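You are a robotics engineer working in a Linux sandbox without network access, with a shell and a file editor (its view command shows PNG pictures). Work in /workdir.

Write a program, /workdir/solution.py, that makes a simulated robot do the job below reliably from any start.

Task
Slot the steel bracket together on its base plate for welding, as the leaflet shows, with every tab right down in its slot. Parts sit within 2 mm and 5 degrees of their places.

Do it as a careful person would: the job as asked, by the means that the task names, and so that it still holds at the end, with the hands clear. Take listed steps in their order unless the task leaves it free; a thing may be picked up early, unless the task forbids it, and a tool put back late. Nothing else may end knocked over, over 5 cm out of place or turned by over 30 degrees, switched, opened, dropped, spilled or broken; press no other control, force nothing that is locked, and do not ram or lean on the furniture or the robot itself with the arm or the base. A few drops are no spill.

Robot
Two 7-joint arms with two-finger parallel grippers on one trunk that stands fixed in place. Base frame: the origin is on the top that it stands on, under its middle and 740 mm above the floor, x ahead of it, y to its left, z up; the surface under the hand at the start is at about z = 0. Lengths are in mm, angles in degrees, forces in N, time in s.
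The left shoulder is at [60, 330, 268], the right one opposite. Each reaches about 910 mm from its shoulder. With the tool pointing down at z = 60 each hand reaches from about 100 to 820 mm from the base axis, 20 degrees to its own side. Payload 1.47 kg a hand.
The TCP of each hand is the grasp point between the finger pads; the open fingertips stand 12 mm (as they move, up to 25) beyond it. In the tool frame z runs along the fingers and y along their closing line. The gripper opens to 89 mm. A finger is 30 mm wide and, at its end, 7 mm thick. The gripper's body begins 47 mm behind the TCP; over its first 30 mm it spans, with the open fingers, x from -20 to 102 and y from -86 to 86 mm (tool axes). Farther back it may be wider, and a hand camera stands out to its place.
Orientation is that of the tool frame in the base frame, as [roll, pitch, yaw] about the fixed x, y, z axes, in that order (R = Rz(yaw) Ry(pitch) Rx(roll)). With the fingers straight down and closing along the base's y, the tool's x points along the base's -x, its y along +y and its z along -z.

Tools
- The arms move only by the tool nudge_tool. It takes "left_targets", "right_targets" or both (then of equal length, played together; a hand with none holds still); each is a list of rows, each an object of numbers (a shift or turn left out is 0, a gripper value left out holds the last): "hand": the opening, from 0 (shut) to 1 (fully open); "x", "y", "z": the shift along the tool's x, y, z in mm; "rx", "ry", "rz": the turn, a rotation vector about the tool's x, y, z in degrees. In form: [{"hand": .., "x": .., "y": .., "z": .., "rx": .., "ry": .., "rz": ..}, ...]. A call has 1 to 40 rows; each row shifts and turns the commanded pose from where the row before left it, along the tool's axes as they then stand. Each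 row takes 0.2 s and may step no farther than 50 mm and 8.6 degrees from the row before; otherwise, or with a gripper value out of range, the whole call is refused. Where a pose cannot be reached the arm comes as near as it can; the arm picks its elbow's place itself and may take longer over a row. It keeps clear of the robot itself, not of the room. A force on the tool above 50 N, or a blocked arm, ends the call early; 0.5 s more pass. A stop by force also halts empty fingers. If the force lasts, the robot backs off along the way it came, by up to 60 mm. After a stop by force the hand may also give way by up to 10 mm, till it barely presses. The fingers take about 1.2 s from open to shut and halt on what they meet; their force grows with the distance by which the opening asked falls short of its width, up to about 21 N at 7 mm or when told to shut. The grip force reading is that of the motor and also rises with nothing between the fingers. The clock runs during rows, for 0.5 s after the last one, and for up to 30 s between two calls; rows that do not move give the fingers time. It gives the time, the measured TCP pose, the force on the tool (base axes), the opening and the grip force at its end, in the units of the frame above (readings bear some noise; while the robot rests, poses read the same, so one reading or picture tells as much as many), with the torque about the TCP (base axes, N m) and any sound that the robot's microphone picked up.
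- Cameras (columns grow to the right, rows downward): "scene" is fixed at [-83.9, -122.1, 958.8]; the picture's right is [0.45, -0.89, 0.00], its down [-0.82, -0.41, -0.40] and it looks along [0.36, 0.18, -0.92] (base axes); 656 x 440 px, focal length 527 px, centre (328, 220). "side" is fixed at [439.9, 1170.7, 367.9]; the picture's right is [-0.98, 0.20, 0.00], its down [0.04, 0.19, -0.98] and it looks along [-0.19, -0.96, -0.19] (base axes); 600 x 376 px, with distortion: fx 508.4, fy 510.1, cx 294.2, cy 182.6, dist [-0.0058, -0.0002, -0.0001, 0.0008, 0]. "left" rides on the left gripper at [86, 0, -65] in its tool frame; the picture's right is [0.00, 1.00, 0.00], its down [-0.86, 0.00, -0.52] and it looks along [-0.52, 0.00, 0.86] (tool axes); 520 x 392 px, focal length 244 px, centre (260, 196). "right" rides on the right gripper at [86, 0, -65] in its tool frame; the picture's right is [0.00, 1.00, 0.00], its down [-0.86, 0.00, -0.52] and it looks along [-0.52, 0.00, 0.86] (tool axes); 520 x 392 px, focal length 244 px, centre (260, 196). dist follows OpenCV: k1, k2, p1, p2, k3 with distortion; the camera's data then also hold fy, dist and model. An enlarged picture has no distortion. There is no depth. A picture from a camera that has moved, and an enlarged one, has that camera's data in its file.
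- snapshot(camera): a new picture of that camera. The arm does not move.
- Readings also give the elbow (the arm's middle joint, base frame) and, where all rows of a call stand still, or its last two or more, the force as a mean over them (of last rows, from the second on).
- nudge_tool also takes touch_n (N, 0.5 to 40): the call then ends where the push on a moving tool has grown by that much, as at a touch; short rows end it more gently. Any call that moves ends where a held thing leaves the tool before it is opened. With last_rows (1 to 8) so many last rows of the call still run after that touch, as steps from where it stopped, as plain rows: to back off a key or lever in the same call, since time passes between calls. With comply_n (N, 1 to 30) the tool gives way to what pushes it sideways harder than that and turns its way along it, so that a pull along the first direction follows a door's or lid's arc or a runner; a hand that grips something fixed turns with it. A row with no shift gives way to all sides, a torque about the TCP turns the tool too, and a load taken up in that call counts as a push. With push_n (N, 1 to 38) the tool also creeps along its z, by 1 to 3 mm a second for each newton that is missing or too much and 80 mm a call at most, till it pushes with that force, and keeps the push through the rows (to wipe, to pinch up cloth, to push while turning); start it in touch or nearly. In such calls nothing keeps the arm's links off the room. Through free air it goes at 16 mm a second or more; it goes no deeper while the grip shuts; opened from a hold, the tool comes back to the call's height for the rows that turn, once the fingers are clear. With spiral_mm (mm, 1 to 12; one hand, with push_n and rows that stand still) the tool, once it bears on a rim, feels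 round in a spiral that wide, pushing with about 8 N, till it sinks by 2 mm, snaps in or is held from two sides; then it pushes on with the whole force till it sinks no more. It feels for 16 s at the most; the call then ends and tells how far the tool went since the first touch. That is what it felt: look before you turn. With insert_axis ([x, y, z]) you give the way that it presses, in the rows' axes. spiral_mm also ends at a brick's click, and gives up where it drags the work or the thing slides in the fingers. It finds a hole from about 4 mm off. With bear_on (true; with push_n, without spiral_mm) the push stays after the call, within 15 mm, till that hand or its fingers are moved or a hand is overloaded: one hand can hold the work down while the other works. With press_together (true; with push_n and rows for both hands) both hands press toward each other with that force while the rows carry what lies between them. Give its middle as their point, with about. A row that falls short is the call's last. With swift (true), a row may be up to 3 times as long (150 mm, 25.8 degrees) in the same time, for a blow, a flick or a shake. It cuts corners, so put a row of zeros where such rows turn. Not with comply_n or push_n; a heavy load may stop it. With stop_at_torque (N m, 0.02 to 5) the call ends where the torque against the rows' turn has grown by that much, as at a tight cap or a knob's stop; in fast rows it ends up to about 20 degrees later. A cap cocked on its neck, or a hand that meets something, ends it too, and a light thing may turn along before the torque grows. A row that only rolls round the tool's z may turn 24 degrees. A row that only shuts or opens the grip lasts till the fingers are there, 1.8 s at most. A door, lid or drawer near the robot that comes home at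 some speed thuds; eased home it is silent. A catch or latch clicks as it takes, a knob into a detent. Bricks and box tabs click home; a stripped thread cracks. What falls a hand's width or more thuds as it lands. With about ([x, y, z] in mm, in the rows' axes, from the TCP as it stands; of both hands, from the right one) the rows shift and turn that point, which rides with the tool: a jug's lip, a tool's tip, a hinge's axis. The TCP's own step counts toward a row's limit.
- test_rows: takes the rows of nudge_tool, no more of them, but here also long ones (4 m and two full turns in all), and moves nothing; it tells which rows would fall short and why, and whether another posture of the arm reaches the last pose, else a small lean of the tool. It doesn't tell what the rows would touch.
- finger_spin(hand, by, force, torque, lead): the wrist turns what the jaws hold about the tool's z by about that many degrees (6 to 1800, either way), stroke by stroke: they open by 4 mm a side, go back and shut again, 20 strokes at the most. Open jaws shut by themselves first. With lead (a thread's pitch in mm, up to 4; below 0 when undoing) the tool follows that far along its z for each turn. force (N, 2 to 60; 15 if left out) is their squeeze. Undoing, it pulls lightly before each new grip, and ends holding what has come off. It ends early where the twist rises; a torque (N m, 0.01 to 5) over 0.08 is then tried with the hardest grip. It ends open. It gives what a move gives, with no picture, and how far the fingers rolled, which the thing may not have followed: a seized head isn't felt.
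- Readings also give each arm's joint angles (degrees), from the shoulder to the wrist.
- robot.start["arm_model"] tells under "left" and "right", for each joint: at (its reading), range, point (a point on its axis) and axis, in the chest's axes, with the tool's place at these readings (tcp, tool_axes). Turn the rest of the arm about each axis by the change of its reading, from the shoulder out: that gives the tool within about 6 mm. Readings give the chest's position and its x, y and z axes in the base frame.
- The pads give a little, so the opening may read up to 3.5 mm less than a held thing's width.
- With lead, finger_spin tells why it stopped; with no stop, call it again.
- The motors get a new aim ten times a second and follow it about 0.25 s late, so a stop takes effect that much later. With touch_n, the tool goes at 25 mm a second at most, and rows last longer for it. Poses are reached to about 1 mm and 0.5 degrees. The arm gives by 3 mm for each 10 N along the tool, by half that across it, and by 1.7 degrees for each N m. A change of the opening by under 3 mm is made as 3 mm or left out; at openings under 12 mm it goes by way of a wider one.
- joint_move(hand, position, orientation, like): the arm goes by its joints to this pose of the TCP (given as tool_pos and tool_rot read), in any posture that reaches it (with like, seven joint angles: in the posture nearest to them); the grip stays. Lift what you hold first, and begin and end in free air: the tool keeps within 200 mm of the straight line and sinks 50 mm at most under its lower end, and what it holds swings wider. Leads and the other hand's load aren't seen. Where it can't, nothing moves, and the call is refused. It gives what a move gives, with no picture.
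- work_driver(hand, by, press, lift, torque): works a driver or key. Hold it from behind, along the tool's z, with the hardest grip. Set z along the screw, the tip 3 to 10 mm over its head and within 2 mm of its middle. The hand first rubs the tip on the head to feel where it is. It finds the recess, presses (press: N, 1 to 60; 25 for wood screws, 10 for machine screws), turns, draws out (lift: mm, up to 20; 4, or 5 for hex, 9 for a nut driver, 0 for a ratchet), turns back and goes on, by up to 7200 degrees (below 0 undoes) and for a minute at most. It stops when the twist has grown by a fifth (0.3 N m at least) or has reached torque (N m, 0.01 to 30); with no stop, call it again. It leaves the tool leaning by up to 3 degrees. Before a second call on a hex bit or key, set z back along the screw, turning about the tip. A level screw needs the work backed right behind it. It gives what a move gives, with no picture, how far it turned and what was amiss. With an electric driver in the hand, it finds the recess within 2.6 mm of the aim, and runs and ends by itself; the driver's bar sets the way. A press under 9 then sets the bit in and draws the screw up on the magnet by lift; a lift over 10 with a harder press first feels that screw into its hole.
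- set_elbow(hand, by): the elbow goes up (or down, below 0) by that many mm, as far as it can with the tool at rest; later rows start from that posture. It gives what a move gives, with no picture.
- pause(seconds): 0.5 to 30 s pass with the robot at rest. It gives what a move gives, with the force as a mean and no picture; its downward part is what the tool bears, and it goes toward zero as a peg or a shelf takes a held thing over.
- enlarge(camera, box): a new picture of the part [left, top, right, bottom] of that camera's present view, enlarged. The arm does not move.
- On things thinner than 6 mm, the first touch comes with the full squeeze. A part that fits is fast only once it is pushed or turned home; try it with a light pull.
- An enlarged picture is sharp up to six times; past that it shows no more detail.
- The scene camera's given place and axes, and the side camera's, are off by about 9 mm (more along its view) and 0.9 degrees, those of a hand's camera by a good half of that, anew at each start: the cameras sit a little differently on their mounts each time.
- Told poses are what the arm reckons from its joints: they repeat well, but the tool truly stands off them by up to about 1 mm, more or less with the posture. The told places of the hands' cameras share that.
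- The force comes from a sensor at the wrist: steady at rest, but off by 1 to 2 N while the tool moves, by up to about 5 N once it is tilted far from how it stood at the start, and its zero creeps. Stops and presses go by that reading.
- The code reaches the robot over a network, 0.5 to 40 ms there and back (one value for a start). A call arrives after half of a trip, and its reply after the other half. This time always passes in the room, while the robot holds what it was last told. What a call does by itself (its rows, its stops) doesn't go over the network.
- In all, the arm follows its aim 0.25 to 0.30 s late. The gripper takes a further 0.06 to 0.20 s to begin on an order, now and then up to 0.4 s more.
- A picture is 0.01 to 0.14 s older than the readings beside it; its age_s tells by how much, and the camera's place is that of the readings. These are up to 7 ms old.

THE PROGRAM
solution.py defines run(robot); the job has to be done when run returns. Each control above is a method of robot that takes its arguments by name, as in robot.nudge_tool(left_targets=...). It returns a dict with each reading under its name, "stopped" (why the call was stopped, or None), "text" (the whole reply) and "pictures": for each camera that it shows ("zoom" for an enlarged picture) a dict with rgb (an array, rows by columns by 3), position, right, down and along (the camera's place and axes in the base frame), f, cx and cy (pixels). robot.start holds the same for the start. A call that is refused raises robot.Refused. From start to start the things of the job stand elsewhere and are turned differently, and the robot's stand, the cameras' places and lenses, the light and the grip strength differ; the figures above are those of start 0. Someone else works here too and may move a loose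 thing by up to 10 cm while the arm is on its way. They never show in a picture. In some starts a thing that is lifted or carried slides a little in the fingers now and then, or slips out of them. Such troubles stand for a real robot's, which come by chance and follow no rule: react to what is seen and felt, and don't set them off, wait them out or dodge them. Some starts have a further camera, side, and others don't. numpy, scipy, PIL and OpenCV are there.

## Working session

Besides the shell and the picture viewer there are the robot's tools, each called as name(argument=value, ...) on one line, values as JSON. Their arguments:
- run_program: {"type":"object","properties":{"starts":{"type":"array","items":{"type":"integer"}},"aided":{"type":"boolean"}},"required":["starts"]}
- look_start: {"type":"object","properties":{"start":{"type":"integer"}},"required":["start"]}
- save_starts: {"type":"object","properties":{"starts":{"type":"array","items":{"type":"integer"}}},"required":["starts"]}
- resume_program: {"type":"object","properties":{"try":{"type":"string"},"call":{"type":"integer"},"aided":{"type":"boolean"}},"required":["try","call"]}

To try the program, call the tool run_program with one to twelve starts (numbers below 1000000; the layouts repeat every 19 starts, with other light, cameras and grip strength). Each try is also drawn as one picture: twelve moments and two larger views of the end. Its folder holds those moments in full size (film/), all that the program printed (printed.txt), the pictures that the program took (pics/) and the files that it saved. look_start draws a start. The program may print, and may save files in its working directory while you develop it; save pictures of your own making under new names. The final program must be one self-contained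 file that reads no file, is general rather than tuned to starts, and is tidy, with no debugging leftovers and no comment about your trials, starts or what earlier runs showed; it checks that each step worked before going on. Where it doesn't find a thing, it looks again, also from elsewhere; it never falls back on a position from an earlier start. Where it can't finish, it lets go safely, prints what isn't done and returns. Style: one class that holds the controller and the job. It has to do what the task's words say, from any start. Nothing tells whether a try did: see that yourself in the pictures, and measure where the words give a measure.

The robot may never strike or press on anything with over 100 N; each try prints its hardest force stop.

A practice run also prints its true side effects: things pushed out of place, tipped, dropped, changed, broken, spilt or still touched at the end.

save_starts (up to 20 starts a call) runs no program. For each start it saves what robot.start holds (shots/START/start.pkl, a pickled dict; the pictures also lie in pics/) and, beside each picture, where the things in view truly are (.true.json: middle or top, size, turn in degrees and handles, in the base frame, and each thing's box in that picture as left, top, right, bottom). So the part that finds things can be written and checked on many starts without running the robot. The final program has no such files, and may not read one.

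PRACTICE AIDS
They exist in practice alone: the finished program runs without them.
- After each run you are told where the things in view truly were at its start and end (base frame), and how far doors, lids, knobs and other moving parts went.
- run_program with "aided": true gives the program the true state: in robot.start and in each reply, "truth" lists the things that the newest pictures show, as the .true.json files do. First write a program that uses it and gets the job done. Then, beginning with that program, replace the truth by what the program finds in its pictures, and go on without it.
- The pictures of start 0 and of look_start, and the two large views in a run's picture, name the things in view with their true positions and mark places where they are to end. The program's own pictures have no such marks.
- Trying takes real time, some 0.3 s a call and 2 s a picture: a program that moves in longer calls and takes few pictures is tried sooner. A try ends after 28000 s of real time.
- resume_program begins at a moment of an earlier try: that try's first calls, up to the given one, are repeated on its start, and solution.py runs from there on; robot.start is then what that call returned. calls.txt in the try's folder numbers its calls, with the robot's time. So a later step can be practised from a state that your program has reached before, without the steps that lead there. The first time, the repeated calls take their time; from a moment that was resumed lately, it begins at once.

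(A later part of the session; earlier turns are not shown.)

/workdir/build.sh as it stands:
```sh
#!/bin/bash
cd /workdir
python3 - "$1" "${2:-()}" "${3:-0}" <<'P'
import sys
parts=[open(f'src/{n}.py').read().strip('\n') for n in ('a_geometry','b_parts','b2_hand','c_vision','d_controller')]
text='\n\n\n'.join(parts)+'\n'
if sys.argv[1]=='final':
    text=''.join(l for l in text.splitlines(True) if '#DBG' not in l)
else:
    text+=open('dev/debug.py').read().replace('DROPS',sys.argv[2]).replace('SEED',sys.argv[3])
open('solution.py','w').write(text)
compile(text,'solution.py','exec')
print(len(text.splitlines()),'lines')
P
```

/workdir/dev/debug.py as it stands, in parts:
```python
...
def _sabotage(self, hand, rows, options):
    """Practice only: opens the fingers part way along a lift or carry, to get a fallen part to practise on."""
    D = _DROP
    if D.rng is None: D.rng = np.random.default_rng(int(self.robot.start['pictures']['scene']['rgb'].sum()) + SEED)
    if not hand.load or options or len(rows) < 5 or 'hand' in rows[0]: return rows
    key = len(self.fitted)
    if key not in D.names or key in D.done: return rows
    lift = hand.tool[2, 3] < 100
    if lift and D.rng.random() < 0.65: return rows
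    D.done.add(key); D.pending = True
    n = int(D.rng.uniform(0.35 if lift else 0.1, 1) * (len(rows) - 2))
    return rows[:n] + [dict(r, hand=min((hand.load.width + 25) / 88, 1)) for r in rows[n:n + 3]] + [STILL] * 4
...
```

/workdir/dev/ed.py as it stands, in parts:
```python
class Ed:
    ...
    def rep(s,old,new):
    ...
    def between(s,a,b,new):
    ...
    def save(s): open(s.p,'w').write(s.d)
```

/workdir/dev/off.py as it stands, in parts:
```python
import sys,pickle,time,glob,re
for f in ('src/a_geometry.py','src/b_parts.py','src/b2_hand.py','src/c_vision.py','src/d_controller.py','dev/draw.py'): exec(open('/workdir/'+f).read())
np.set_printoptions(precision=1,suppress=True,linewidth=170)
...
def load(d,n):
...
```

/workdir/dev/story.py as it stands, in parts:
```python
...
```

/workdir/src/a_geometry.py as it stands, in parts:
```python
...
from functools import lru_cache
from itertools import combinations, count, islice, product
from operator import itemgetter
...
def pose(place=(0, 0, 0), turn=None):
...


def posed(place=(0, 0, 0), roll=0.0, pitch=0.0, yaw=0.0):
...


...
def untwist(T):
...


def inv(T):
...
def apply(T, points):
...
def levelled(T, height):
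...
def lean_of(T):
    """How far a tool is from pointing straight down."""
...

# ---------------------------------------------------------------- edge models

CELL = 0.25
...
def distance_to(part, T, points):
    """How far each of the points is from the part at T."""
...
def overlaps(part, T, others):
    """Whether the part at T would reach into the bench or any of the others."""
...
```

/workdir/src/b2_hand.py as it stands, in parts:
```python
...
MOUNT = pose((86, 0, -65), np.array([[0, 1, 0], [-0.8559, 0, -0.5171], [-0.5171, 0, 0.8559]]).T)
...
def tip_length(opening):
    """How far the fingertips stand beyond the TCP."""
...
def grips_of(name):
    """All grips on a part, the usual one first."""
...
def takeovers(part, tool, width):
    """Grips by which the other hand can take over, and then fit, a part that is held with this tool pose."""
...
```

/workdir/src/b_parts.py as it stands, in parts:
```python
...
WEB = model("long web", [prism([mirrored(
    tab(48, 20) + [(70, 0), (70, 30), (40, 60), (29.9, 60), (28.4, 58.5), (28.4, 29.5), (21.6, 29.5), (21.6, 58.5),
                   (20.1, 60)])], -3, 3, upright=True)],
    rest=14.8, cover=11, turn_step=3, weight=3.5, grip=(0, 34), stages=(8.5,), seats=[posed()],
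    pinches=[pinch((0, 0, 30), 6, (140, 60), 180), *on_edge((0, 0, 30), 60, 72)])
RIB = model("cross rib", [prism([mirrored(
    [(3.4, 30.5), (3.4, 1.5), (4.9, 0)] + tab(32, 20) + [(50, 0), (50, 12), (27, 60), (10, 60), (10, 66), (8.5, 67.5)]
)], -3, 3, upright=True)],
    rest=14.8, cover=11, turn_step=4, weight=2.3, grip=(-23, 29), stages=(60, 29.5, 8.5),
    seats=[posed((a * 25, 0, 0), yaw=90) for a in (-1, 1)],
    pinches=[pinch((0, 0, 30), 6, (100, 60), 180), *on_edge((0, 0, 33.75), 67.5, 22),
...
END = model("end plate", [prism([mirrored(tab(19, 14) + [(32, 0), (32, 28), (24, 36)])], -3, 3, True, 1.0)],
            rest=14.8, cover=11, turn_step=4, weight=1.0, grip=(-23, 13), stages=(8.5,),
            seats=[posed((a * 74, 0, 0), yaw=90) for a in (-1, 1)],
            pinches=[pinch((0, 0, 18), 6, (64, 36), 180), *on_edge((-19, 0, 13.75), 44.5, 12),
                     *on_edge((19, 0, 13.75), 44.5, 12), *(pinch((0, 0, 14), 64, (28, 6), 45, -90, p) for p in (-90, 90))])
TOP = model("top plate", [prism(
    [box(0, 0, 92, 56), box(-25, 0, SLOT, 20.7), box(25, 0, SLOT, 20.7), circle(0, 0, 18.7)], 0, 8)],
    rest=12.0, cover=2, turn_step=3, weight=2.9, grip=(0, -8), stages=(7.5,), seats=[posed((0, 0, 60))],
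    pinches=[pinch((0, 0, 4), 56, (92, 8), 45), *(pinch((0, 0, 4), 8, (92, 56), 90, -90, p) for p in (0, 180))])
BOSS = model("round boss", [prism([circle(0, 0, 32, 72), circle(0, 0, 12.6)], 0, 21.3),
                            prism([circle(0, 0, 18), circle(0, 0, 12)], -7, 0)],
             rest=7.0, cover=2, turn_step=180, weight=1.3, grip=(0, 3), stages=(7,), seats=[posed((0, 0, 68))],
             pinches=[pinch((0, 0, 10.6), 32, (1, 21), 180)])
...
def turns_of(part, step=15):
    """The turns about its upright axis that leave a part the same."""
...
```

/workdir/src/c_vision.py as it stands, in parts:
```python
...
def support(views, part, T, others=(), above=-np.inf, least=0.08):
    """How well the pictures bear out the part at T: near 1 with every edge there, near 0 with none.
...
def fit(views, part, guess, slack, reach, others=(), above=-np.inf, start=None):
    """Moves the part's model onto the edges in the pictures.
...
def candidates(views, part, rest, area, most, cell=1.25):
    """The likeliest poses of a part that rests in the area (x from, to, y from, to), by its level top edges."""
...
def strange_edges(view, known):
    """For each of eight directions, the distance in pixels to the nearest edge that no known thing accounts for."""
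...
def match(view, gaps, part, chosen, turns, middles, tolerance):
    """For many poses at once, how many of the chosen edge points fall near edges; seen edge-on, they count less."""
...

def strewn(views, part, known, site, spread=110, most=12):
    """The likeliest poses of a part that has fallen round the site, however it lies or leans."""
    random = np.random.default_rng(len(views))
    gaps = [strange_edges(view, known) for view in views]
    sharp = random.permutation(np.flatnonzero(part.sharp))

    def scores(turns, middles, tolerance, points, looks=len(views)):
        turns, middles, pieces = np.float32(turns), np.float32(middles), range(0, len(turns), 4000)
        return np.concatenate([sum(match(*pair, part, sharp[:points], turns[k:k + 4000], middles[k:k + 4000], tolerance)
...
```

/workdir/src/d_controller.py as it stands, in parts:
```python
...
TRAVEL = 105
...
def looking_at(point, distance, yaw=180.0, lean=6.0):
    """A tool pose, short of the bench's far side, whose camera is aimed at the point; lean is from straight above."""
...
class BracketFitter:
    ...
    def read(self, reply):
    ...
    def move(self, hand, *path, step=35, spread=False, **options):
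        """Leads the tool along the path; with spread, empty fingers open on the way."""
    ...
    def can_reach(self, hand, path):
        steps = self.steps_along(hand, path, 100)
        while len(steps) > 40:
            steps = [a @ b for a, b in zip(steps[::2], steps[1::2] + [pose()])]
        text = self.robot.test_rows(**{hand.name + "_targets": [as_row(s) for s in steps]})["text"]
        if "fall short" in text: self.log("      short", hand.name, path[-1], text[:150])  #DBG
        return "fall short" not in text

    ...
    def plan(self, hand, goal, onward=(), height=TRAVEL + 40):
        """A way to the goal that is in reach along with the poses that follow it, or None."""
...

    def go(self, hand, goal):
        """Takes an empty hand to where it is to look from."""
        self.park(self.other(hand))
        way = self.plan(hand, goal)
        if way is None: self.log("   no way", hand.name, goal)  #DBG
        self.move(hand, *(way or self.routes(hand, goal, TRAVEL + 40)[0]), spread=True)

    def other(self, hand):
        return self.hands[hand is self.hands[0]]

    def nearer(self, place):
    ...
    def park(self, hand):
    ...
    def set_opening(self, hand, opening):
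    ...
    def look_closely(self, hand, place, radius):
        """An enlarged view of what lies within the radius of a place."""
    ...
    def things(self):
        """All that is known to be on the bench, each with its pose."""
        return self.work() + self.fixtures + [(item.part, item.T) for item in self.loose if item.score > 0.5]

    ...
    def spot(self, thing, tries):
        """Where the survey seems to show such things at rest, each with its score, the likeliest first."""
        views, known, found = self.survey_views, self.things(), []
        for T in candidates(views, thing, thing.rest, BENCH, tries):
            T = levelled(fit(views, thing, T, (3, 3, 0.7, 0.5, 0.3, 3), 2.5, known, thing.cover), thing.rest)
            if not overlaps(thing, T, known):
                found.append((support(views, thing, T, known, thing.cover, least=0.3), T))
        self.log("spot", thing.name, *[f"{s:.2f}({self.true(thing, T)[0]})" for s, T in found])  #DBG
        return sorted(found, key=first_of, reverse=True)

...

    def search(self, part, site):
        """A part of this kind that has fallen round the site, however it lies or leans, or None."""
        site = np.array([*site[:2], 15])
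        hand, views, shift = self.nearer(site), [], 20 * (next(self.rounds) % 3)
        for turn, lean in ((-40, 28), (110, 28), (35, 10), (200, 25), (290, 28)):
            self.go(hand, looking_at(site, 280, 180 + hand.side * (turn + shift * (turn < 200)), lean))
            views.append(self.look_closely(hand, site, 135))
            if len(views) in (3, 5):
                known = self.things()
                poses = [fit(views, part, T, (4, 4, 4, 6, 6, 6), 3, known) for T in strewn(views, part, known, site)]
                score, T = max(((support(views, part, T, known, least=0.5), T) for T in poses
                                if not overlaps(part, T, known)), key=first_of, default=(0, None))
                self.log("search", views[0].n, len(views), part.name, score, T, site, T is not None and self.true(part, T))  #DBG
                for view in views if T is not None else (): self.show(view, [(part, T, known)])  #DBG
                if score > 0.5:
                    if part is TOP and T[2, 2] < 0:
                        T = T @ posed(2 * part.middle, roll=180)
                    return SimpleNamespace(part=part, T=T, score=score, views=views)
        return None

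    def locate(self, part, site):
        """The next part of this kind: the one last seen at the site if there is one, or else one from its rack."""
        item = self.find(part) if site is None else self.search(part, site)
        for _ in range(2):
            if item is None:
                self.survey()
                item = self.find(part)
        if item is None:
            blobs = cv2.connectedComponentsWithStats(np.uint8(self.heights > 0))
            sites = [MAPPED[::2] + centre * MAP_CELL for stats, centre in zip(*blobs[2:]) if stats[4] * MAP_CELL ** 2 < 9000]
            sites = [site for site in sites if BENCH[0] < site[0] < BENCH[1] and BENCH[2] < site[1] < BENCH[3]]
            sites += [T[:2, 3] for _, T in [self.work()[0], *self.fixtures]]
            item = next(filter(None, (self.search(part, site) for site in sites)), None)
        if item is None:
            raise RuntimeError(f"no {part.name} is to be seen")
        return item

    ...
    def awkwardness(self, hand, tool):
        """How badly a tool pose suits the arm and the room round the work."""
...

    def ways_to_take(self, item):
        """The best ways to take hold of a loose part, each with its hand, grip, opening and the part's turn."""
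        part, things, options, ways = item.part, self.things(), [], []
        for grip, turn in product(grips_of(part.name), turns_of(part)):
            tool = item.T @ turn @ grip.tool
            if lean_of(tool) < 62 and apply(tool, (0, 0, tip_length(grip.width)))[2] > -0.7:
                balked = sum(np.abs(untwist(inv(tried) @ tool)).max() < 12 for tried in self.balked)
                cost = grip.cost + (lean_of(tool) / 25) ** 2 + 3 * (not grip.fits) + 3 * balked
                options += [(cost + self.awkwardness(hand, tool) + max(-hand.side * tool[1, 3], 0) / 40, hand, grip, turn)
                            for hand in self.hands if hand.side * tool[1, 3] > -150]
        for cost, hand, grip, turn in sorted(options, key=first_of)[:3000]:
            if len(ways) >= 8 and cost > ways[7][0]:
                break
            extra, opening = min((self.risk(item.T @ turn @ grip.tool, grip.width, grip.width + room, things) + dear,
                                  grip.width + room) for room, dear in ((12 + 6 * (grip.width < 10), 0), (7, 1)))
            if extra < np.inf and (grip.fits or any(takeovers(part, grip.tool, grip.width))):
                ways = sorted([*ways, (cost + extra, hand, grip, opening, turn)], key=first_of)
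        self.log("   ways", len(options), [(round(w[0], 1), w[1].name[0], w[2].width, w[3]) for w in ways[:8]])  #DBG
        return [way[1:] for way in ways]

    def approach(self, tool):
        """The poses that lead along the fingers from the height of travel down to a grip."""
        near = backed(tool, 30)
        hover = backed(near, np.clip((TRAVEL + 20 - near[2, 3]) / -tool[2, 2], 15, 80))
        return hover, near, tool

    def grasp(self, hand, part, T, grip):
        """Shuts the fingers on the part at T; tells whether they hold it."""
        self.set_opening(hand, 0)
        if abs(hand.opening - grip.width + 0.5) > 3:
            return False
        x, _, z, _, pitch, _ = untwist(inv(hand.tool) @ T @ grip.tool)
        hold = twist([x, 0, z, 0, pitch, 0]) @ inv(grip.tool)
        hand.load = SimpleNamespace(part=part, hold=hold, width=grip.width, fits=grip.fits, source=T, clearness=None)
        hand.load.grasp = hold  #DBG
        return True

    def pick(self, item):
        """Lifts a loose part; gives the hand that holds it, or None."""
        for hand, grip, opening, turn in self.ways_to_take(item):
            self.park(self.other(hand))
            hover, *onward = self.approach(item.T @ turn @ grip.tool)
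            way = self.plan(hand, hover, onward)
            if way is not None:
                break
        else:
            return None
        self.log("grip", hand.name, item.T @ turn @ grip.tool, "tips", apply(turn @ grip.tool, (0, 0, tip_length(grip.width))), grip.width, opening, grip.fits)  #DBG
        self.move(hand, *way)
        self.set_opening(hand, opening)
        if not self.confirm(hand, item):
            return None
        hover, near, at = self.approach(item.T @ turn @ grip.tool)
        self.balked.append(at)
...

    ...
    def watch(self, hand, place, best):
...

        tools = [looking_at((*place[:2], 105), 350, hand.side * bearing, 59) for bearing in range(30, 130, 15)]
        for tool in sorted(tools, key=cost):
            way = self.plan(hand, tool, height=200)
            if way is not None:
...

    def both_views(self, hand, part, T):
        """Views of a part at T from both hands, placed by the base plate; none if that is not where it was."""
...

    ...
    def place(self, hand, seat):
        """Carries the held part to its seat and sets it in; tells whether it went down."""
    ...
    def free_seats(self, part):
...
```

```bash
cd /workdir && cat > /tmp/e.py <<'EOF'
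import sys; sys.path.insert(0,'dev')
from ed import Ed
e=Ed()
e.between('    def go(self, hand, goal):','    def other(self, hand):','''    def go_to_any(self, hand, goals, height=TRAVEL + 40):
        """Takes an empty hand to the first of these poses that it can reach."""
        way = next(filter(None, (self.plan(hand, goal, height=height) for goal in goals)), None)
        if way is None: self.log("   no way", hand.name, goals[0])  #DBG
        if way is not None:
            self.move(hand, *way, spread=True)

    def go(self, hand, goal):
        """Takes an empty hand to where it is to look from, or as near there as it can get."""
        self.park(self.other(hand))
        inward = np.array((330, hand.side * 130, 280)) - goal[:3, 3]
        self.go_to_any(hand, [pose(share * inward) @ goal for share in (0, 0.2, 0.4, 0.7, 1)])

''')
e.between('    def search(self, part, site):','    def locate(self, part, site):','''    def look_anew(self, hand, site, views):
        """A close view of the site from as different a side as the hand can get to."""
        def cost(tool):
            sights = np.array([view.camera[:3, 2] for view in views]).reshape(-1, 3) @ (tool @ MOUNT)[:3, 2]
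            return self.awkwardness(hand, tool) + 25 * np.max(sights, initial=0.7) + 2 * np.sum(sights > 0.95)

        start = 11 * next(self.rounds)
        self.park(self.other(hand))
        self.go_to_any(hand, sorted((looking_at(site, 280, start + yaw, lean)
                                     for yaw in range(0, 360, 30) for lean in (8, 30)), key=cost))
        return self.look_closely(hand, site, 135)

    def search(self, part, site):
        """A part of this kind that has fallen round the site, however it lies or leans, or None."""
        site = np.array([*site[:2], 15])
        hand, views, known = self.nearer(site), [], self.things()
        for wanted in (3, 5):
            while len(views) < wanted:
                views.append(self.look_anew(hand, site, views))
            score, T = recognise(views, part, known, site, [self.base @ seat for seat in self.free_seats(part)])
            self.log("search", views[0].n, len(views), part.name, score, T, site, T is not None and self.true(part, T))  #DBG
            for view in views if T is not None else (): self.show(view, [(part, T, known)])  #DBG
            if score > 0.5:
                return SimpleNamespace(part=part, T=T, score=score, views=views)
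        return None

''')
e.between('    def ways_to_take(self, item):','    def approach(self, tool):','''    def ways_to_take(self, item):
        """The ways to take hold of a loose part, the best first: hand, grip, opening and the part's turn."""
        part, things, queue = item.part, self.things(), []
        for grip, turn in product(grips_of(part.name), turns_of(part)):
            tool = item.T @ turn @ grip.tool
            if lean_of(tool) < 62 and apply(tool, (0, 0, tip_length(grip.width)))[2] > -0.7:
                balked = sum(alike(tried, tool, 12) for tried in self.balked)
                cost = grip.cost + (lean_of(tool) / 25) ** 2 + 3 * (not grip.fits) + 3 * balked
                for hand in self.hands:
                    if hand.side * tool[1, 3] > -150:
                        dear = self.awkwardness(hand, tool) + max(-hand.side * tool[1, 3], 0) / 40
                        heappush(queue, (cost + dear, len(queue), hand, grip, None, turn))
        self.log("   ways", len(queue))  #DBG
        while queue:
            cost, number, hand, grip, opening, turn = heappop(queue)
            if opening is None:
                tool = item.T @ turn @ grip.tool
                risk, opening = min((self.risk(tool, grip.width, grip.width + room, things) + dear, grip.width + room)
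                                    for room, dear in ((12 + 6 * (grip.width < 10), 0), (7, 1)))
                if risk < np.inf:
                    heappush(queue, (cost + risk, number, hand, grip, opening, turn))
            elif grip.fits or any(takeovers(part, grip.tool, grip.width)):
                self.cost = cost  #DBG
                yield hand, grip, opening, turn

    def come_to(self, item):
        """Brings a hand over a loose part in the best way that is in reach, and gives that way, or None."""
        beyond = []
        for hand, grip, opening, turn in self.ways_to_take(item):
            tool = item.T @ turn @ grip.tool
            if not any(hand is other and alike(tried, tool, 14) for other, tried in beyond):
                self.park(self.other(hand))
                hover, *onward = self.approach(tool)
                way = self.plan(hand, hover, onward)
                if way is not None:
                    self.log("grip", hand.name, tool, "tips", apply(turn @ grip.tool, (0, 0, tip_length(grip.width))), grip.width, opening, grip.fits, "cost", self.cost, "beyond", len(beyond))  #DBG
                    self.move(hand, *way)
                    return hand, grip, opening, turn
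                beyond.append((hand, tool))
        self.log("no grip", len(beyond))  #DBG
        return None

''')
e.between('        for hand, grip, opening, turn in self.ways_to_take(item):\n            self.park(self.other(hand))\n            hover','        self.set_opening(hand, opening)\n        if not self.confirm','''        way = self.come_to(item)
        if way is None:
            return None
        hand, grip, opening, turn = way
''')
e.between('        for tool in sorted(tools, key=cost):\n            way = self.plan(hand, tool, height=200)','    def both_views','''        self.go_to_any(hand, sorted(tools, key=cost), 200)

''')
e.rep('''        if "fall short" in text: self.log("      short", hand.name, path[-1], text[:150])  #DBG
''','''        if "fall short" in text: self.log("      short", hand.name, path[-1], text[:150])  #DBG
''')
e.rep('''            T = levelled(fit(views, thing, T, (3, 3, 0.7, 0.5, 0.3, 3), 2.5, known, thing.cover), thing.rest)
            if not overlaps(thing, T, known):
                found.append((support(views, thing, T, known, thing.cover, least=0.3), T))
''','''            T = fit(views, thing, T, (3, 3, 0.7, 0.5, 0.3, 3), 2.5, known, thing.cover)
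            if not overlaps(thing, levelled(T, thing.rest), known):
                found.append((support(views, thing, T, known, thing.cover, least=0.3), levelled(T, thing.rest)))
''')
e.rep('if item.score > 0.5]','if item.score > 0.43]')
e.save()
e=Ed('src/a_geometry.py')
e.rep('from itertools import','from heapq import heappop, heappush\nfrom itertools import')
e.rep('''# ---------------------------------------------------------------- edge models
''','''def alike(A, B, within):
    """Whether two poses differ by less than this many mm and degrees."""
    return np.abs(untwist(inv(A) @ B)).max() < within


# ---------------------------------------------------------------- edge models
''')
e.save()

e=Ed('src/c_vision.py')
e.between('def strewn(',None,'''def relief(known, corner, size):
    """Maps, a cell to the mm, of the least and the greatest height of the known things near each place."""
    xs = np.arange(size)
    places, heights = np.stack(np.meshgrid(corner[0] + xs, corner[1] + xs), -1), np.zeros((size, size), np.float32)
    for thing, T in known:
        near = np.linalg.norm(places - T[:2, 3], axis=2) < thing.radius
        for level in np.arange(3, apply(T, thing.points)[:, 2].max(), 3) if near.any() else ():
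            inside = distance_to(thing, T, np.c_[places[near], np.full(near.sum(), level)]) == 0
            heights[near] = np.maximum(heights[near], level * inside)
    return cv2.erode(heights, np.ones((5, 5))), cv2.dilate(heights, np.ones((9, 9))) + 3


def strewn(views, part, known, site, spread=110, most=12):
    """The likeliest poses of a part that has fallen round the site, however it lies or leans."""
    random = np.random.default_rng(len(views))
    gaps = [strange_edges(view, known) for view in views]
    sharp = random.permutation(np.flatnonzero(part.sharp))
    corner, size = site[:2] - 2 * spread, 4 * spread
    low, high = relief(known, corner, size)

    def score(turns, middles, tolerance, chosen, looks):
        x, y, z = np.moveaxis(turns @ np.float32(part.points[chosen] - part.middle).T + middles[..., None], 1, 0)
        cells = tuple(np.clip(v - np.float32(start), 0, size - 1).astype(np.int32) for v, start in zip((y, x), corner[::-1]))
        sunk = np.clip(low[cells] - z - tolerance / 2, 0, 5).mean(1)
        aloft = np.clip((z - high[cells]).min(1) - tolerance, 0, 20)
        seen = sum(match(*pair, part, chosen, turns, middles, tolerance) for pair in zip(views[:looks], gaps))
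        return seen / (1 + sunk + aloft / 20)

    def scores(turns, middles, tolerance, points=80, looks=len(views)):
        turns, middles = np.float32(turns), np.float32(middles)
        return np.concatenate([score(turns[k:k + 4000], middles[k:k + 4000], tolerance, sharp[:points], looks)
                               for k in range(0, len(turns), 4000)])

    def jiggled(sizes):
        return Rotation.from_rotvec(random.normal(size=(len(sizes), 3)) * np.radians(sizes)[:, None])

    draws = int(40 * spread ** 2)
    sides = Rotation.from_euler("xz", np.c_[90 * random.integers(4, size=draws), random.uniform(0, 360, draws)], True)
    turns = (jiggled(random.choice([3, 12, 35], draws)) * sides).as_matrix()
    lowest = np.min(np.float32(turns[:, 2]) @ np.float32(part.points[sharp[:40]] - part.middle).T, 1)
    floor = np.where(random.random(draws) < 0.8, random.choice([0, 0, 10, 24], draws), random.uniform(0, 85, draws))
    middles = np.c_[site[:2] + random.uniform(-spread, spread, (draws, 2)), floor - lowest]
    merit = scores(turns, middles, 7, 40, 2)
    for keep, tolerance in ((20000, 7), (3000, 6), (1500, 5), (700, 4), (300, 3), (150, 2.5), (100, 2)):
        best = np.argsort(-merit)[:20 * keep]
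        shapes = np.c_[middles[best] / 6, 4 * np.abs(turns[best, :, 2]), 4 * np.abs(turns[best, :, 0]) * (part is not BOSS)]
        best = best[np.sort(np.unique(np.round(shapes), axis=0, return_index=True)[1])][:keep]
        turns, middles = turns[best], middles[best]
        merit = scores(turns, middles, tolerance)
        for _ in range(20000 // keep - 1):
            size_of_step = tolerance * random.uniform(0.1, 0.8, len(best))
            tried = ((jiggled(size_of_step * 90 / part.radius)).as_matrix() @ turns,
                     middles + random.normal(size=(len(best), 3)) * size_of_step[:, None])
            new = scores(*tried, tolerance)
            better = new > merit
            turns[better], middles[better], merit[better] = tried[0][better], tried[1][better], new[better]
    found = []
    for k in np.argsort(-merit):
        T = pose(middles[k], turns[k]) @ pose(-part.middle)
        if len(found) < most and all(distance_to(part, other, apply(T, part.points)).mean() > 1.2 for other in found):
            found.append(T)
    return found


def recognise(views, part, known, site, guesses):
    """The pose that the pictures bear out best for a part that has fallen round the site, with its score first."""
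    def best_of(poses):
        poses = [fit(views, part, T, (4, 4, 4, 6, 6, 6), 3, known) for T in poses]
        return max(((support(views, part, T, known, least=0.5), T) for T in poses if not overlaps(part, T, known)),
                   key=first_of, default=(0, None))

    area = (site[0] - 160, site[0] + 160, site[1] - 160, site[1] + 160)
    score, T = best_of([*guesses, *candidates(views, part, part.rest, area, 4), *strewn(views, part, known, site)])
    if T is not None:
        about = part.pinches[0].frame[:3, 3]
        score, T = best_of([T @ posed(about, *flip) @ pose(-about) for flip in ((0, 0), (180, 0), (0, 180))])
    if part is TOP and T is not None and T[2, 2] < 0:
        T = T @ posed(2 * part.middle, roll=180)
    return score, T
''')
e.save()
d=open('dev/debug.py').read()
d=d.replace("    if not hand.load or options","    if isinstance(D.names, int): D.names = tuple(D.rng.choice(7, D.names, replace=False))\n    if not hand.load or options")
open('dev/debug.py','w').write(d)
EOF
python3 /tmp/e.py && cat > dev/s2.py <<'EOF'
exec(open('/workdir/dev/off.py').read())
from multiprocessing import Pool
NM={'long web':WEB,'cross rib':RIB,'end plate':END,'top plate':TOP,'round boss':BOSS}
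def cases(pattern):
    out=[]
    for d in sorted(glob.glob('/workdir/runs/'+pattern)):
        for l in open(d+'/log.txt'):
            m=re.search(r' search (\d+) (\d) (\w+ \w+) .*?\[([^]]*)\] (\(|False)',l)
            if m and m.group(2)=='3':
                site=np.array([float(v) for v in re.findall(r'\[([^]]*)\] (?:\(|False)',l)[0].split()])
                out.append((d,int(m.group(1)),m.group(3),site))
    return out
def setup(c):
    d,n,name,site=c; part=NM[name]
    S=[load(d,n+k) for k in range(3)]; views=[s.view for s in S]; known=S[0].things
    ts=[t for s in S for t in s.truth if NM.get(t['name']) is part and all(np.linalg.norm(apply(T,p.middle)-t['centre'])>6 for p,T in known)]
    seats=[S[0].base@seat for seat in part.seats if all(np.abs(seat-T).max()>1e-6 or p!=name for p,T in S[0].fitted)]
    return part,S,views,known,ts,seats,site
def verbose(c):
    part,S,views,known,ts,seats,site=setup(c)
    print('truth',{(tuple(t['centre']),t['yaw'],t['tilt']) for t in ts},'site',site)
    for T0 in strewn(views,part,known,site):
        T=fit(views,part,T0,(4,4,4,6,6,6),3,known)
        e=min([np.linalg.norm(apply(T,part.middle)-t['centre']) for t in ts],default=-1)
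        print(f'{support(views,part,T,known,least=.5):.2f}',overlaps(part,T,known),f'{e:.1f}',apply(T,part.middle),T[2,:3],apply(T0,part.middle),T0[2,:3])
def one(c):
    part,S,views,known,ts,seats,site=setup(c)
    t0=time.time(); s,T=recognise(views,part,known,site,seats); t1=time.time()
    err=min([np.linalg.norm(apply(T,part.middle)-t['centre']) for t in ts],default=-1) if T is not None else -1
    off=min([np.linalg.norm(np.array(t['centre'][:2])-site[:2]) for t in ts],default=-1)
    return f"{c[0].split('/')[-1]} {c[1]} {c[2]} best {s:.2f} err {err:.1f} up{T[2,:3] if T is not None else ''} off {off:.0f} t {t1-t0:.0f}"
if __name__=='__main__':
    C=cases(sys.argv[1])
    if len(sys.argv)>2:
        for c in C:
            if str(c[1]) in sys.argv[2:]: verbose(c)
    else:
        cv2.setNumThreads(1)
        with Pool(2) as p:
            for r in p.imap(one,C): print(r,flush=True)
EOF
export OMP_NUM_THREADS=1 OPENBLAS_NUM_THREADS=1; time python3 dev/s2.py '015*' 2>&1 | head -30
```

```text
015_start0 15 long web best 0.68 err 0.3 up[0. 0. 1.] off 3 t 9
015_start0 29 cross rib best 0.58 err 0.7 up[ 0. -0.  1.] off 5 t 8
015_start0 62 end plate best 0.65 err 0.9 up[0. 1. 0.] off 122 t 8
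015_start0 87 top plate best 0.75 err 1.1 up[-0.2 -0.4  0.9] off 74 t 8
015_start0 99 round boss best 0.80 err 2.3 up[ 0. -0.  1.] off 0 t 7
015_start0 102 round boss best 0.75 err 0.8 up[ 0. -0.  1.] off 1 t 7
015_start0 107 round boss best 0.75 err 1.3 up[ 0. -0.  1.] off 1 t 7
015_start0 112 round boss best 0.74 err 2.4 up[ 0. -0.  1.] off 2 t 7
015_start0 122 round boss best 0.77 err 1.3 up[ 0. -0.  1.] off 0 t 8
015_start0 125 round boss best 0.75 err 2.4 up[ 0. -0.  1.] off 1 t 7
015_start0 135 round boss best 0.76 err 0.7 up[ 0. -0.  1.] off 0 t 8
real	0m46.934s
user	1m22.699s
sys	0m1.839s
```

```bash
cd /workdir && ./build.sh dev 4 1
```

```text
1460 lines
```

run_program(starts=[0,1,2,3,15,19,21,22], aided=true)

```text
start 0: the program ran to its end; ended at 1048 s after 604 calls; force stops 0; side effects: none; picture: runs/016_start0/film.png
truly, at the start (base frame, mm): slotted base plate middle [199.0, 29.0, 5.0], turned 83.0 degrees; long web middle [260.0, 215.0, 40.0], turned 0.0 degrees; cross rib middle [260.0, 265.0, 44.0], turned 0.0 degrees; end plate middle [260.0, 315.0, 29.0], turned 0.0 degrees; cross rib middle [260.0, -115.0, 44.0], turned 0.0 degrees; end plate middle [260.0, -165.0, 29.0], turned 0.0 degrees; top plate middle [300.0, -247.0, 16.0], turned -6.0 degrees; round boss middle [87.0, -220.0, 15.0], turned 50.0 degrees; leaflet middle [548.0, 167.0, 133.0], turned -88.0 degrees; parts bin middle [600.0, -420.0, 35.0], turned -87.0 degrees; arc screen middle [780.0, 50.0, 194.0], turned 0.0 degrees
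truly, at the end (base frame, mm): slotted base plate middle [199.0, 29.0, 5.0], turned 83.0 degrees; long web middle [199.0, 29.0, 35.0], turned 83.0 degrees; cross rib middle [202.0, 53.0, 39.0], turned -7.0 degrees; end plate middle [208.0, 102.0, 24.0], turned -7.0 degrees; cross rib middle [196.0, 4.0, 39.0], turned -7.0 degrees; end plate middle [190.0, -44.0, 24.0], turned -7.0 degrees; top plate middle [199.0, 29.0, 74.0], turned -97.0 degrees; round boss middle [199.0, 29.0, 86.0], turned 117.0 degrees; parts bin middle [600.0, -420.0, 35.0], turned -87.0 degrees; parts bin middle [600.0, 520.0, 35.0], turned -93.0 degrees; leaflet middle [548.0, 167.0, 133.0], turned -88.0 degrees

start 1: the program ran to its end; ended at 592 s after 747 calls; force stops 0; side effects: none; picture: runs/016_start1/film.png
truly, at the start (base frame, mm): slotted base plate middle [240.0, 79.0, 5.0], turned 162.0 degrees; long web middle [310.0, 265.0, 40.0], turned 0.0 degrees; cross rib middle [310.0, 315.0, 44.0], turned 0.0 degrees; end plate middle [310.0, 365.0, 29.0], turned 0.0 degrees; cross rib middle [310.0, -65.0, 44.0], turned 0.0 degrees; end plate middle [310.0, -115.0, 29.0], turned 0.0 degrees; top plate middle [350.0, -200.0, 16.0], turned 0.0 degrees; round boss middle [431.0, 118.0, 15.0], turned 106.0 degrees; leaflet middle [584.0, 86.0, 133.0], turned -91.0 degrees
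truly, at the end (base frame, mm): slotted base plate middle [240.0, 79.0, 5.0], turned 162.0 degrees; long web middle [240.0, 79.0, 35.0], turned -18.0 degrees; cross rib middle [216.0, 87.0, 48.0], turned 72.0 degrees; end plate middle [310.0, 365.0, 29.0], turned 0.0 degrees; cross rib middle [264.0, 72.0, 39.0], turned -108.0 degrees; end plate middle [310.0, -115.0, 29.0], turned 0.0 degrees; top plate middle [350.0, -200.0, 16.0], turned 0.0 degrees; round boss middle [431.0, 118.0, 15.0], turned 106.0 degrees
Not finished: no cross rib is to be seen

start 2: the program ran to its end; ended at 1485 s after 690 calls; force stops 0; side effects: none; picture: runs/016_start2/film.png
truly, at the start (base frame, mm): slotted base plate middle [284.0, 95.0, 5.0], turned -91.0 degrees; long web middle [310.0, 265.0, 40.0], turned 0.0 degrees; cross rib middle [310.0, 315.0, 44.0], turned 0.0 degrees; end plate middle [310.0, 365.0, 29.0], turned 0.0 degrees; cross rib middle [310.0, -65.0, 44.0], turned 0.0 degrees; end plate middle [310.0, -115.0, 29.0], turned 0.0 degrees; top plate middle [357.0, -196.0, 16.0], turned -1.0 degrees; round boss middle [121.0, 74.0, 15.0], turned 91.0 degrees; leaflet middle [589.0, 35.0, 133.0], turned -87.0 degrees; parts bin middle [650.0, -370.0, 35.0], turned -87.0 degrees; arc screen middle [830.0, 100.0, 194.0], turned 0.0 degrees
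truly, at the end (base frame, mm): slotted base plate middle [284.0, 95.0, 5.0], turned -91.0 degrees; long web middle [284.0, 94.0, 35.0], turned 89.0 degrees; cross rib middle [284.0, 120.0, 39.0], turned -1.0 degrees; end plate middle [285.0, 169.0, 24.0], turned -1.0 degrees; cross rib middle [283.0, 70.0, 39.0], turned 0.0 degrees; end plate middle [283.0, 21.0, 24.0], turned 0.0 degrees; top plate middle [283.0, 94.0, 74.0], turned -91.0 degrees; round boss middle [283.0, 94.0, 86.0], turned 51.0 degrees

start 3: the program ran to its end; ended at 916 s after 507 calls; force stops 0; side effects: none; picture: runs/016_start3/film.png
truly, at the start (base frame, mm): slotted base plate middle [310.0, 112.0, 5.0], turned 124.0 degrees; long web middle [310.0, 265.0, 40.0], turned 0.0 degrees; cross rib middle [310.0, 315.0, 44.0], turned 0.0 degrees; end plate middle [310.0, 365.0, 29.0], turned 0.0 degrees; cross rib middle [310.0, -65.0, 44.0], turned 0.0 degrees; end plate middle [310.0, -115.0, 29.0], turned 0.0 degrees; top plate middle [359.0, -201.0, 16.0], turned -1.0 degrees; round boss middle [159.0, -216.0, 15.0], turned -166.0 degrees; leaflet middle [577.0, 41.0, 133.0], turned -83.0 degrees; parts bin middle [650.0, 570.0, 35.0], turned -93.0 degrees; arc screen middle [830.0, 100.0, 194.0], turned 0.0 degrees
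truly, at the end (base frame, mm): slotted base plate middle [310.0, 112.0, 5.0], turned 124.0 degrees; long web middle [310.0, 112.0, 35.0], turned 125.0 degrees; cross rib middle [296.0, 133.0, 39.0], turned 34.0 degrees; end plate middle [268.0, 173.0, 24.0], turned 34.0 degrees; cross rib middle [324.0, 91.0, 39.0], turned 35.0 degrees; end plate middle [351.0, 51.0, 24.0], turned 34.0 degrees; top plate middle [309.0, 112.0, 74.0], turned -56.0 degrees; round boss middle [309.0, 112.0, 86.0], turned -63.0 degrees

start 15: the program ran to its end; ended at 1304 s after 1185 calls; force stops 0; side effects: none; picture: runs/016_start15/film.png
truly, at the start (base frame, mm): slotted base plate middle [250.0, 88.0, 5.0], turned -33.0 degrees; long web middle [260.0, 215.0, 40.0], turned 0.0 degrees; cross rib middle [260.0, 265.0, 44.0], turned 0.0 degrees; end plate middle [260.0, 315.0, 29.0], turned 0.0 degrees; cross rib middle [260.0, -115.0, 44.0], turned 0.0 degrees; end plate middle [260.0, -165.0, 29.0], turned 0.0 degrees; top plate middle [300.0, -250.0, 16.0], turned 0.0 degrees; round boss middle [218.0, -203.0, 15.0], turned 96.0 degrees; leaflet middle [521.0, 95.0, 133.0], turned -97.0 degrees; arc screen middle [780.0, 50.0, 194.0], turned 0.0 degrees; parts bin middle [600.0, -420.0, 35.0], turned -87.0 degrees; parts bin middle [600.0, 520.0, 35.0], turned -93.0 degrees
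truly, at the end (base frame, mm): slotted base plate middle [250.0, 88.0, 5.0], turned -33.0 degrees; long web middle [250.0, 88.0, 35.0], turned -33.0 degrees; cross rib middle [271.0, 75.0, 39.0], turned 57.0 degrees; end plate middle [189.0, 129.0, 24.0], turned 56.0 degrees; cross rib middle [229.0, 102.0, 39.0], turned 56.0 degrees; end plate middle [312.0, 48.0, 24.0], turned -124.0 degrees; top plate middle [250.0, 89.0, 74.0], turned -33.0 degrees; round boss middle [-100.0, -243.0, 16.0], turned 44.0 degrees; parts bin middle [600.0, -420.0, 35.0], turned -87.0 degrees; parts bin middle [600.0, 520.0, 35.0], turned -93.0 degrees
Not finished: no round boss is to be seen

start 19: the program ran to its end; ended at 1009 s after 1010 calls; force stops 0; side effects: none; picture: runs/016_start19/film.png
truly, at the start (base frame, mm): slotted base plate middle [199.0, 29.0, 5.0], turned 83.0 degrees; long web middle [260.0, 215.0, 40.0], turned 0.0 degrees; cross rib middle [260.0, 265.0, 44.0], turned 0.0 degrees; end plate middle [260.0, 315.0, 29.0], turned 0.0 degrees; cross rib middle [260.0, -115.0, 44.0], turned 0.0 degrees; end plate middle [260.0, -165.0, 29.0], turned 0.0 degrees; top plate middle [300.0, -247.0, 16.0], turned -6.0 degrees; round boss middle [87.0, -220.0, 15.0], turned 50.0 degrees; leaflet middle [548.0, 167.0, 133.0], turned -88.0 degrees; arc screen middle [780.0, 50.0, 194.0], turned 0.0 degrees; parts bin middle [600.0, -420.0, 35.0], turned -87.0 degrees
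truly, at the end (base frame, mm): slotted base plate middle [199.0, 28.0, 5.0], turned 82.0 degrees; long web middle [199.0, 28.0, 35.0], turned 82.0 degrees; cross rib middle [202.0, 53.0, 39.0], turned 173.0 degrees; end plate middle [208.0, 101.0, 24.0], turned -8.0 degrees; cross rib middle [195.0, 3.0, 39.0], turned -8.0 degrees; end plate middle [189.0, -45.0, 24.0], turned -8.0 degrees; top plate middle [198.0, 28.0, 74.0], turned -97.0 degrees; round boss middle [198.0, 27.0, 86.0], turned -174.0 degrees; parts bin middle [600.0, -420.0, 35.0], turned -87.0 degrees; parts bin middle [600.0, 520.0, 35.0], turned -93.0 degrees; leaflet middle [548.0, 167.0, 133.0], turned -88.0 degrees
solution.py:594: RuntimeWarning: invalid value encountered in power
  breadth = ((x * x).mean(1) * (y * y).mean(1) - (x * y).mean(1) ** 2 + 1) ** 0.125
solution.py:587: RuntimeWarning: divide by zero encountered in divide
  x, y = x / z, y / z
solution.py:593: RuntimeWarning: invalid value encountered in subtract
  x, y = ((v - v.mean(1, keepdims=True)) * z for v in (x, y))

start 21: the program ran to its end; ended at 931 s after 477 calls; force stops 0; side effects: none; picture: runs/016_start21/film.png
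truly, at the start (base frame, mm): slotted base plate middle [284.0, 95.0, 5.0], turned -91.0 degrees; long web middle [310.0, 265.0, 40.0], turned 0.0 degrees; cross rib middle [310.0, 315.0, 44.0], turned 0.0 degrees; end plate middle [310.0, 365.0, 29.0], turned 0.0 degrees; cross rib middle [310.0, -65.0, 44.0], turned 0.0 degrees; end plate middle [310.0, -115.0, 29.0], turned 0.0 degrees; top plate middle [357.0, -196.0, 16.0], turned -1.0 degrees; round boss middle [121.0, 74.0, 15.0], turned 91.0 degrees; leaflet middle [589.0, 35.0, 133.0], turned -87.0 degrees
truly, at the end (base frame, mm): slotted base plate middle [284.0, 95.0, 5.0], turned -91.0 degrees; long web middle [284.0, 94.0, 35.0], turned 89.0 degrees; cross rib middle [284.0, 120.0, 39.0], turned -1.0 degrees; end plate middle [285.0, 168.0, 24.0], turned -1.0 degrees; cross rib middle [284.0, 70.0, 39.0], turned -1.0 degrees; end plate middle [283.0, 20.0, 24.0], turned 179.0 degrees; top plate middle [284.0, 95.0, 74.0], turned -90.0 degrees; round boss middle [284.0, 94.0, 86.0], turned -22.0 degrees

start 22: the program ran to its end; ended at 829 s after 469 calls; force stops 0; side effects: none; picture: runs/016_start22/film.png
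truly, at the start (base frame, mm): slotted base plate middle [310.0, 112.0, 5.0], turned 124.0 degrees; long web middle [310.0, 265.0, 40.0], turned 0.0 degrees; cross rib middle [310.0, 315.0, 44.0], turned 0.0 degrees; end plate middle [310.0, 365.0, 29.0], turned 0.0 degrees; cross rib middle [310.0, -65.0, 44.0], turned 0.0 degrees; end plate middle [310.0, -115.0, 29.0], turned 0.0 degrees; top plate middle [359.0, -201.0, 16.0], turned -1.0 degrees; round boss middle [159.0, -216.0, 15.0], turned -166.0 degrees; leaflet middle [577.0, 41.0, 133.0], turned -83.0 degrees; parts bin middle [650.0, -370.0, 35.0], turned -87.0 degrees; arc screen middle [830.0, 100.0, 194.0], turned 0.0 degrees
truly, at the end (base frame, mm): slotted base plate middle [310.0, 112.0, 5.0], turned 124.0 degrees; long web middle [310.0, 112.0, 35.0], turned 124.0 degrees; cross rib middle [296.0, 133.0, 39.0], turned 34.0 degrees; end plate middle [352.0, 52.0, 24.0], turned 35.0 degrees; cross rib middle [324.0, 92.0, 39.0], turned 34.0 degrees; end plate middle [268.0, 173.0, 24.0], turned -146.0 degrees; top plate middle [310.0, 112.0, 74.0], turned -56.0 degrees; round boss middle [310.0, 112.0, 86.0], turned 50.0 degrees
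```

```bash
cd /workdir && python3 dev/story.py 016_start1 150 'no grip' | grep -v -e ways -e ' play ' | sed -n '1,200p' | awk '/== 016_start15/{exit} {print}' | head -70
```

```text
== 016_start1
80 grip left [310 265 73 180 0. 180] tips [ 0. 0. 34] 6 24 True cost 0.34 beyond 0
97 FORCED long web [ 239 79 164 -180 -0.2 162 ]
97 EVENT (long web, [256, 67, 13], -7.0, 90)
113 search 15 3 long web 0.84 [258 92 13 -90 0.05 173] [239 79 15 ] (0, ([-0.83, -0.09, -0.28]), -0.2, 90)
113 grip left [255 63 31 180 0.05 173] tips [ 0. 2.5 30 ] 60 72 False cost 5.7 beyond 0
143 meet [ 239 18 162 -45 -1.9 -180] giver [ 241 11 196 -135 -2.2 -180] taker [ 281 -21 200 135 -1.9 -180] tips [-40 0. 31]
149 take_over 20 long web 0.79 [ 0.16 -0.44 -0.03 -0.12 -0.01 -0.38] (0, ([ 0.45, 0.74, -0.15]), 0.1, 45)
198 measure [26, 27] long web 0.72 [-0.09 0.03 -0.55 0.29 0.02 0.06] (0, ([-0.31, -0.45, 0.17]), -0.4, 0)
210 grip right [333 -65 68 180 0. 180] tips [23 -0. 29] 6 24 True cost 0.33 beyond 0
278 measure [39, 40] cross rib 0.61 [-0.31 -0.32 -0.31 -0.17 0.09 -0.18] (1, ([-1.1, 0.34, 0.23]), -0.5, 0)
293 grip left [333 315 68 180 0. 180] tips [-23 0. 29] 6 24 True cost 0.33 beyond 0
312 FORCED cross rib [ 223 108 159 -180 0.2 -108]
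312 EVENT (long web, [240, 79, 35], -18, 0) (cross rib, [216, 87, 48], 72, 1) (cross rib, [264, 72, 39], -108, 0)
331 search 44 3 cross rib 0.08 [267 196 13 -95 6.6 96] [216 87 15 ] (114, ([ 22, 106 , -38]), 24, 1)
349 search 44 5 cross rib 0.15 [224 118 84 173 -13 76] [216 87 15 ] (39, ([13, 37, 7.1]), 4.0, 1)
399 short left [101 237 191 180 -1.0 -59 ] left hand would fall short: row 9, 10, 11, 12, 13, 14, 15, 16, 17, 18, 19, 20 (row 9: the arm would meet th
399 short left [101 237 191 180 -1.0 -59 ] left hand would fall short: row 25 (row 25: the arm would meet the robots body; short by 26 mm and 0.0 degr
399 short left [ 60 292 199 180 -23 -29 ] left hand would fall short: row 7, 8, 9, 10, 11, 12, 13, 14, 15, 16, 17, 18, 19, 20, 21 (row 7: the arm woul
399 short left [ 60 292 199 180 -23 -29 ] left hand would fall short: row 25, 26 (row 25: the arm would meet the robots body; short by 31 mm and 0.0 d
399 short left [121 258 191 180 -1.0 -29 ] left hand would fall short: row 10, 11, 12, 13, 14, 15, 16, 17, 18, 19, 20, 21, 22, 23 (row 10: the arm wou
399 short left [121 258 191 180 -1.0 -29 ] left hand would fall short: row 28 (row 28: the arm would meet the robots body; short by 28 mm and 0.0 degr
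399 short left [ 65 297 199 180 -23 -59 ] left hand would fall short: row 6, 7, 8, 9, 10, 11, 12, 13, 14, 15, 16, 17 (row 6: the arm would meet the ro
399 short left [ 65 297 199 180 -23 -59 ] left hand would fall short: row 21, 22 (row 21: the arm would meet the robots body; short by 32 mm and 0.0 d
399 short left [ 58 285 199 180 -23 1.0 ] left hand would fall short: row 8, 9, 10, 11, 12, 13, 14, 15, 16, 17, 18, 19, 20, 21, 22, 23, 24 (row 8: the
399 short left [ 58 285 199 180 -23 1.0 ] left hand would fall short: row 28, 29 (row 28: the arm would meet the robots body; short by 30 mm and 0.0 d
399 short left [128 286 191 180 -1.0 1.0 ] left hand would fall short: row 10, 11, 12, 13, 14, 15, 16, 17, 18, 19, 20, 21, 22, 23, 24, 25, 26, 27 (row
399 short left [128 286 191 180 -1.0 1.0 ] left hand would fall short: row 32 (row 32: the arm would meet the robots body; short by 44 mm and 0.0 degr
399 short left [ 60 278 199 180 -23 31 ] left hand would fall short: row 8, 9, 10, 11, 12, 13, 14, 15, 16, 17, 18, 19, 20, 21, 22, 23, 24, 25, 27, 28 
399 short left [ 60 278 199 180 -23 31 ] left hand would fall short: row 32, 33 (row 32: the arm would meet the robots body; short by 24 mm and 0.0 de
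399 short left [120 314 191 180 -1.0 31 ] left hand would fall short: row 10, 11, 12, 13, 14, 15, 16, 17, 18, 19, 20, 21, 22, 23, 24, 25, 26, 27, 28, 
399 short left [120 314 191 180 -1.0 31 ] left hand would fall short: row 35, 36 (row 35: the arm would meet the robots body; short by 7.0 mm and 0.0 
399 short left [ 99 334 191 180 -1.0 61 ] left hand would fall short: row 39, 40 (row 39: the arm would meet the robots body; short by 43 mm and 0.0 d
399 short left [ 73 229 191 180 -1.0 -89 ] left hand would fall short: row 7, 8, 9, 10, 11, 12, 13, 14, 15, 16 (row 7: the arm would meet the robots b
399 short left [ 73 229 191 180 -1.0 -89 ] left hand would fall short: row 21 (row 21: the arm would meet the robots body; short by 31 mm and 0.0 degr
399 short left [ 72 299 199 180 -23 -89 ] left hand would fall short: row 6, 7, 8, 9, 10, 11, 12, 13 (row 6: the arm would meet the robots body; short
399 short left [ 72 299 199 180 -23 -89 ] left hand would fall short: row 17, 18 (row 17: the arm would meet the robots body; short by 33 mm and 0.0 d
399 short left [ 65 273 199 180 -23 61 ] left hand would fall short: row 8, 9, 10, 11, 12, 13, 14, 15, 16, 17, 18, 19, 20, 21, 22, 23, 24, 25, 26, 27,
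399 short left [ 65 273 199 180 -23 61 ] left hand would fall short: row 37 (row 37: the arm would meet the robots body; short by 76 mm and 0.0 degree
399 short left [ 79 297 199 -180 -23 -119 ] left hand would fall short: row 5, 6, 7, 8, 9 (row 5: the arm would meet the robots body; short by 14 mm a
399 short left [ 79 297 199 -180 -23 -119 ] left hand would fall short: row 13, 14 (row 13: the arm would meet the robots body; short by 28 mm and 0.0
399 short left [ 84 292 199 180 -23 -149 ] left hand would fall short: row 4, 5, 6 (row 4: the arm would meet the robots body; short by 19 mm and 4.0 
399 short left [ 84 292 199 180 -23 -149 ] left hand would fall short: row 11 (row 11: the arm would meet the robots body; short by 92 mm and 0.0 degr
399 short left [ 72 271 199 180 -23 91 ] left hand would fall short: row 9, 10, 11, 12, 13, 14, 15, 16, 17, 18, 19, 20, 21, 22, 23, 24, 25, 26, 27, 28
399 short left [ 72 271 199 180 -23 91 ] left hand would fall short: row 21 (row 21: the arm would meet the robots body; short by 68 mm and 0.0 degree
399 short left [ 71 341 191 180 -1.0 91 ] left hand would fall short: row 22 (row 22: the arm would meet the robots body; short by 130 mm and 0.0 degr
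399 short left [ 45 236 191 -180 -1.0 -119 ] left hand would fall short: row 5, 6, 7, 8, 9, 10, 11, 12 (row 5: the arm would meet the robots body; sho
399 short left [ 45 236 191 -180 -1.0 -119 ] left hand would fall short: row 17 (row 17: the arm would meet the robots body; short by 54 mm and 0.0 de
399 short left [ 86 285 199 180 -23 -179 ] left hand would fall short: row 3, 4 (row 3: the arm would meet the robots body; short by 63 mm and 1.0 deg
399 short left [ 86 285 199 180 -23 -179 ] left hand would fall short: row 7 (row 7: the arm would meet the robots body; short by 69 mm and 0.0 degree
399 short left [ 84 278 199 180 -23 151 ] left hand would fall short: row 4, 5 (row 4: the arm would meet the robots body; short by 28 mm and 6.0 degr
399 short left [ 84 278 199 180 -23 151 ] left hand would fall short: row 10 (row 10: the arm would meet the robots body; short by 65 mm and 0.0 degre
399 short left [ 79 273 199 180 -23 121 ] left hand would fall short: row 22 (row 22: the arm would meet the robots body; short by 65 mm and 0.0 degre
399 short left [ 24 256 191 180 -1.0 -149 ] left hand would fall short: row 4, 5, 6, 7, 8 (row 4: the arm would meet the robots body; short by 15 mm a
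399 short left [ 24 256 191 180 -1.0 -149 ] left hand would fall short: row 13, 14 (row 13: the arm would meet the robots body; short by 52 mm and 0.0
399 short left [ 23 312 191 180 -1.0 151 ] left hand would fall short: row 4, 5, 6, 7, 8 (row 4: the arm would meet the robots body; short by 20 mm an
399 short left [ 23 312 191 180 -1.0 151 ] left hand would fall short: row 13, 14 (row 13: the arm would meet the robots body; short by 80 mm and 0.0 
399 short left [ 16 284 191 -180 -1.0 -179 ] left hand would fall short: row 3, 4, 5, 6 (row 3: the arm would meet the robots body; short by 28 mm and
399 short left [ 16 284 191 -180 -1.0 -179 ] left hand would fall short: row 10, 11 (row 10: the arm would meet the robots body; short by 62 mm and 0.
399 short left [ 43 333 191 180 -1.0 121 ] left hand would fall short: row 5, 6, 7, 8, 9, 10, 11, 12, 13, 14, 15, 16, 17, 18, 19, 20, 21, 22 (row 5: t
399 short left [ 43 333 191 180 -1.0 121 ] left hand would fall short: row 23, 24 (row 23: the arm would meet the robots body; short by 11 mm and 0.0 
399 no way left [101 237 191 180 -1.0 -59 ]
399 short left [125 268 191 180 -1.0 -18 ] left hand would fall short: row 10, 11, 12, 13, 14, 15, 16, 17, 18, 19, 20, 21, 22, 23, 24, 25 (row 10: the
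399 short left [125 268 191 180 -1.0 -18 ] left hand would fall short: row 30 (row 30: the arm would meet the robots body; short by 31 mm and 0.0 degr
399 short left [109 244 191 180 -1.0 -48 ] left hand would fall short: row 9, 10, 11, 12, 13, 14, 15, 16, 17, 18, 19, 20, 21 (row 9: the arm would mee
399 short left [109 244 191 180 -1.0 -48 ] left hand would fall short: row 26 (row 26: the arm would meet the robots body; short by 28 mm and 0.0 degr
399 short left [127 297 191 180 -1.0 12 ] left hand would fall short: row 10, 11, 12, 13, 14, 15, 16, 17, 18, 19, 20, 21, 22, 24, 25, 26, 27, 28, 29 (
399 short left [127 297 191 180 -1.0 12 ] left hand would fall short: row 34 (row 34: the arm would meet the robots body; short by 58 mm and 0.0 degre
399 short left [113 322 191 180 -1.0 42 ] left hand would fall short: row 10, 11, 12, 13, 14, 15, 16, 17, 18, 19, 20, 22, 24, 25, 26, 27, 28, 29, 30 (
399 short left [113 322 191 180 -1.0 42 ] left hand would fall short: row 36, 37 (row 36: the arm would meet the robots body; short by 16 mm and 0.0 dTraceback (most recent call last):
  File "/workdir/dev/story.py", line 10, in <module>
    print(l[:w])
    ~~~~~^^^^^^^
BrokenPipeError: [Errno 32] Broken pipe
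```

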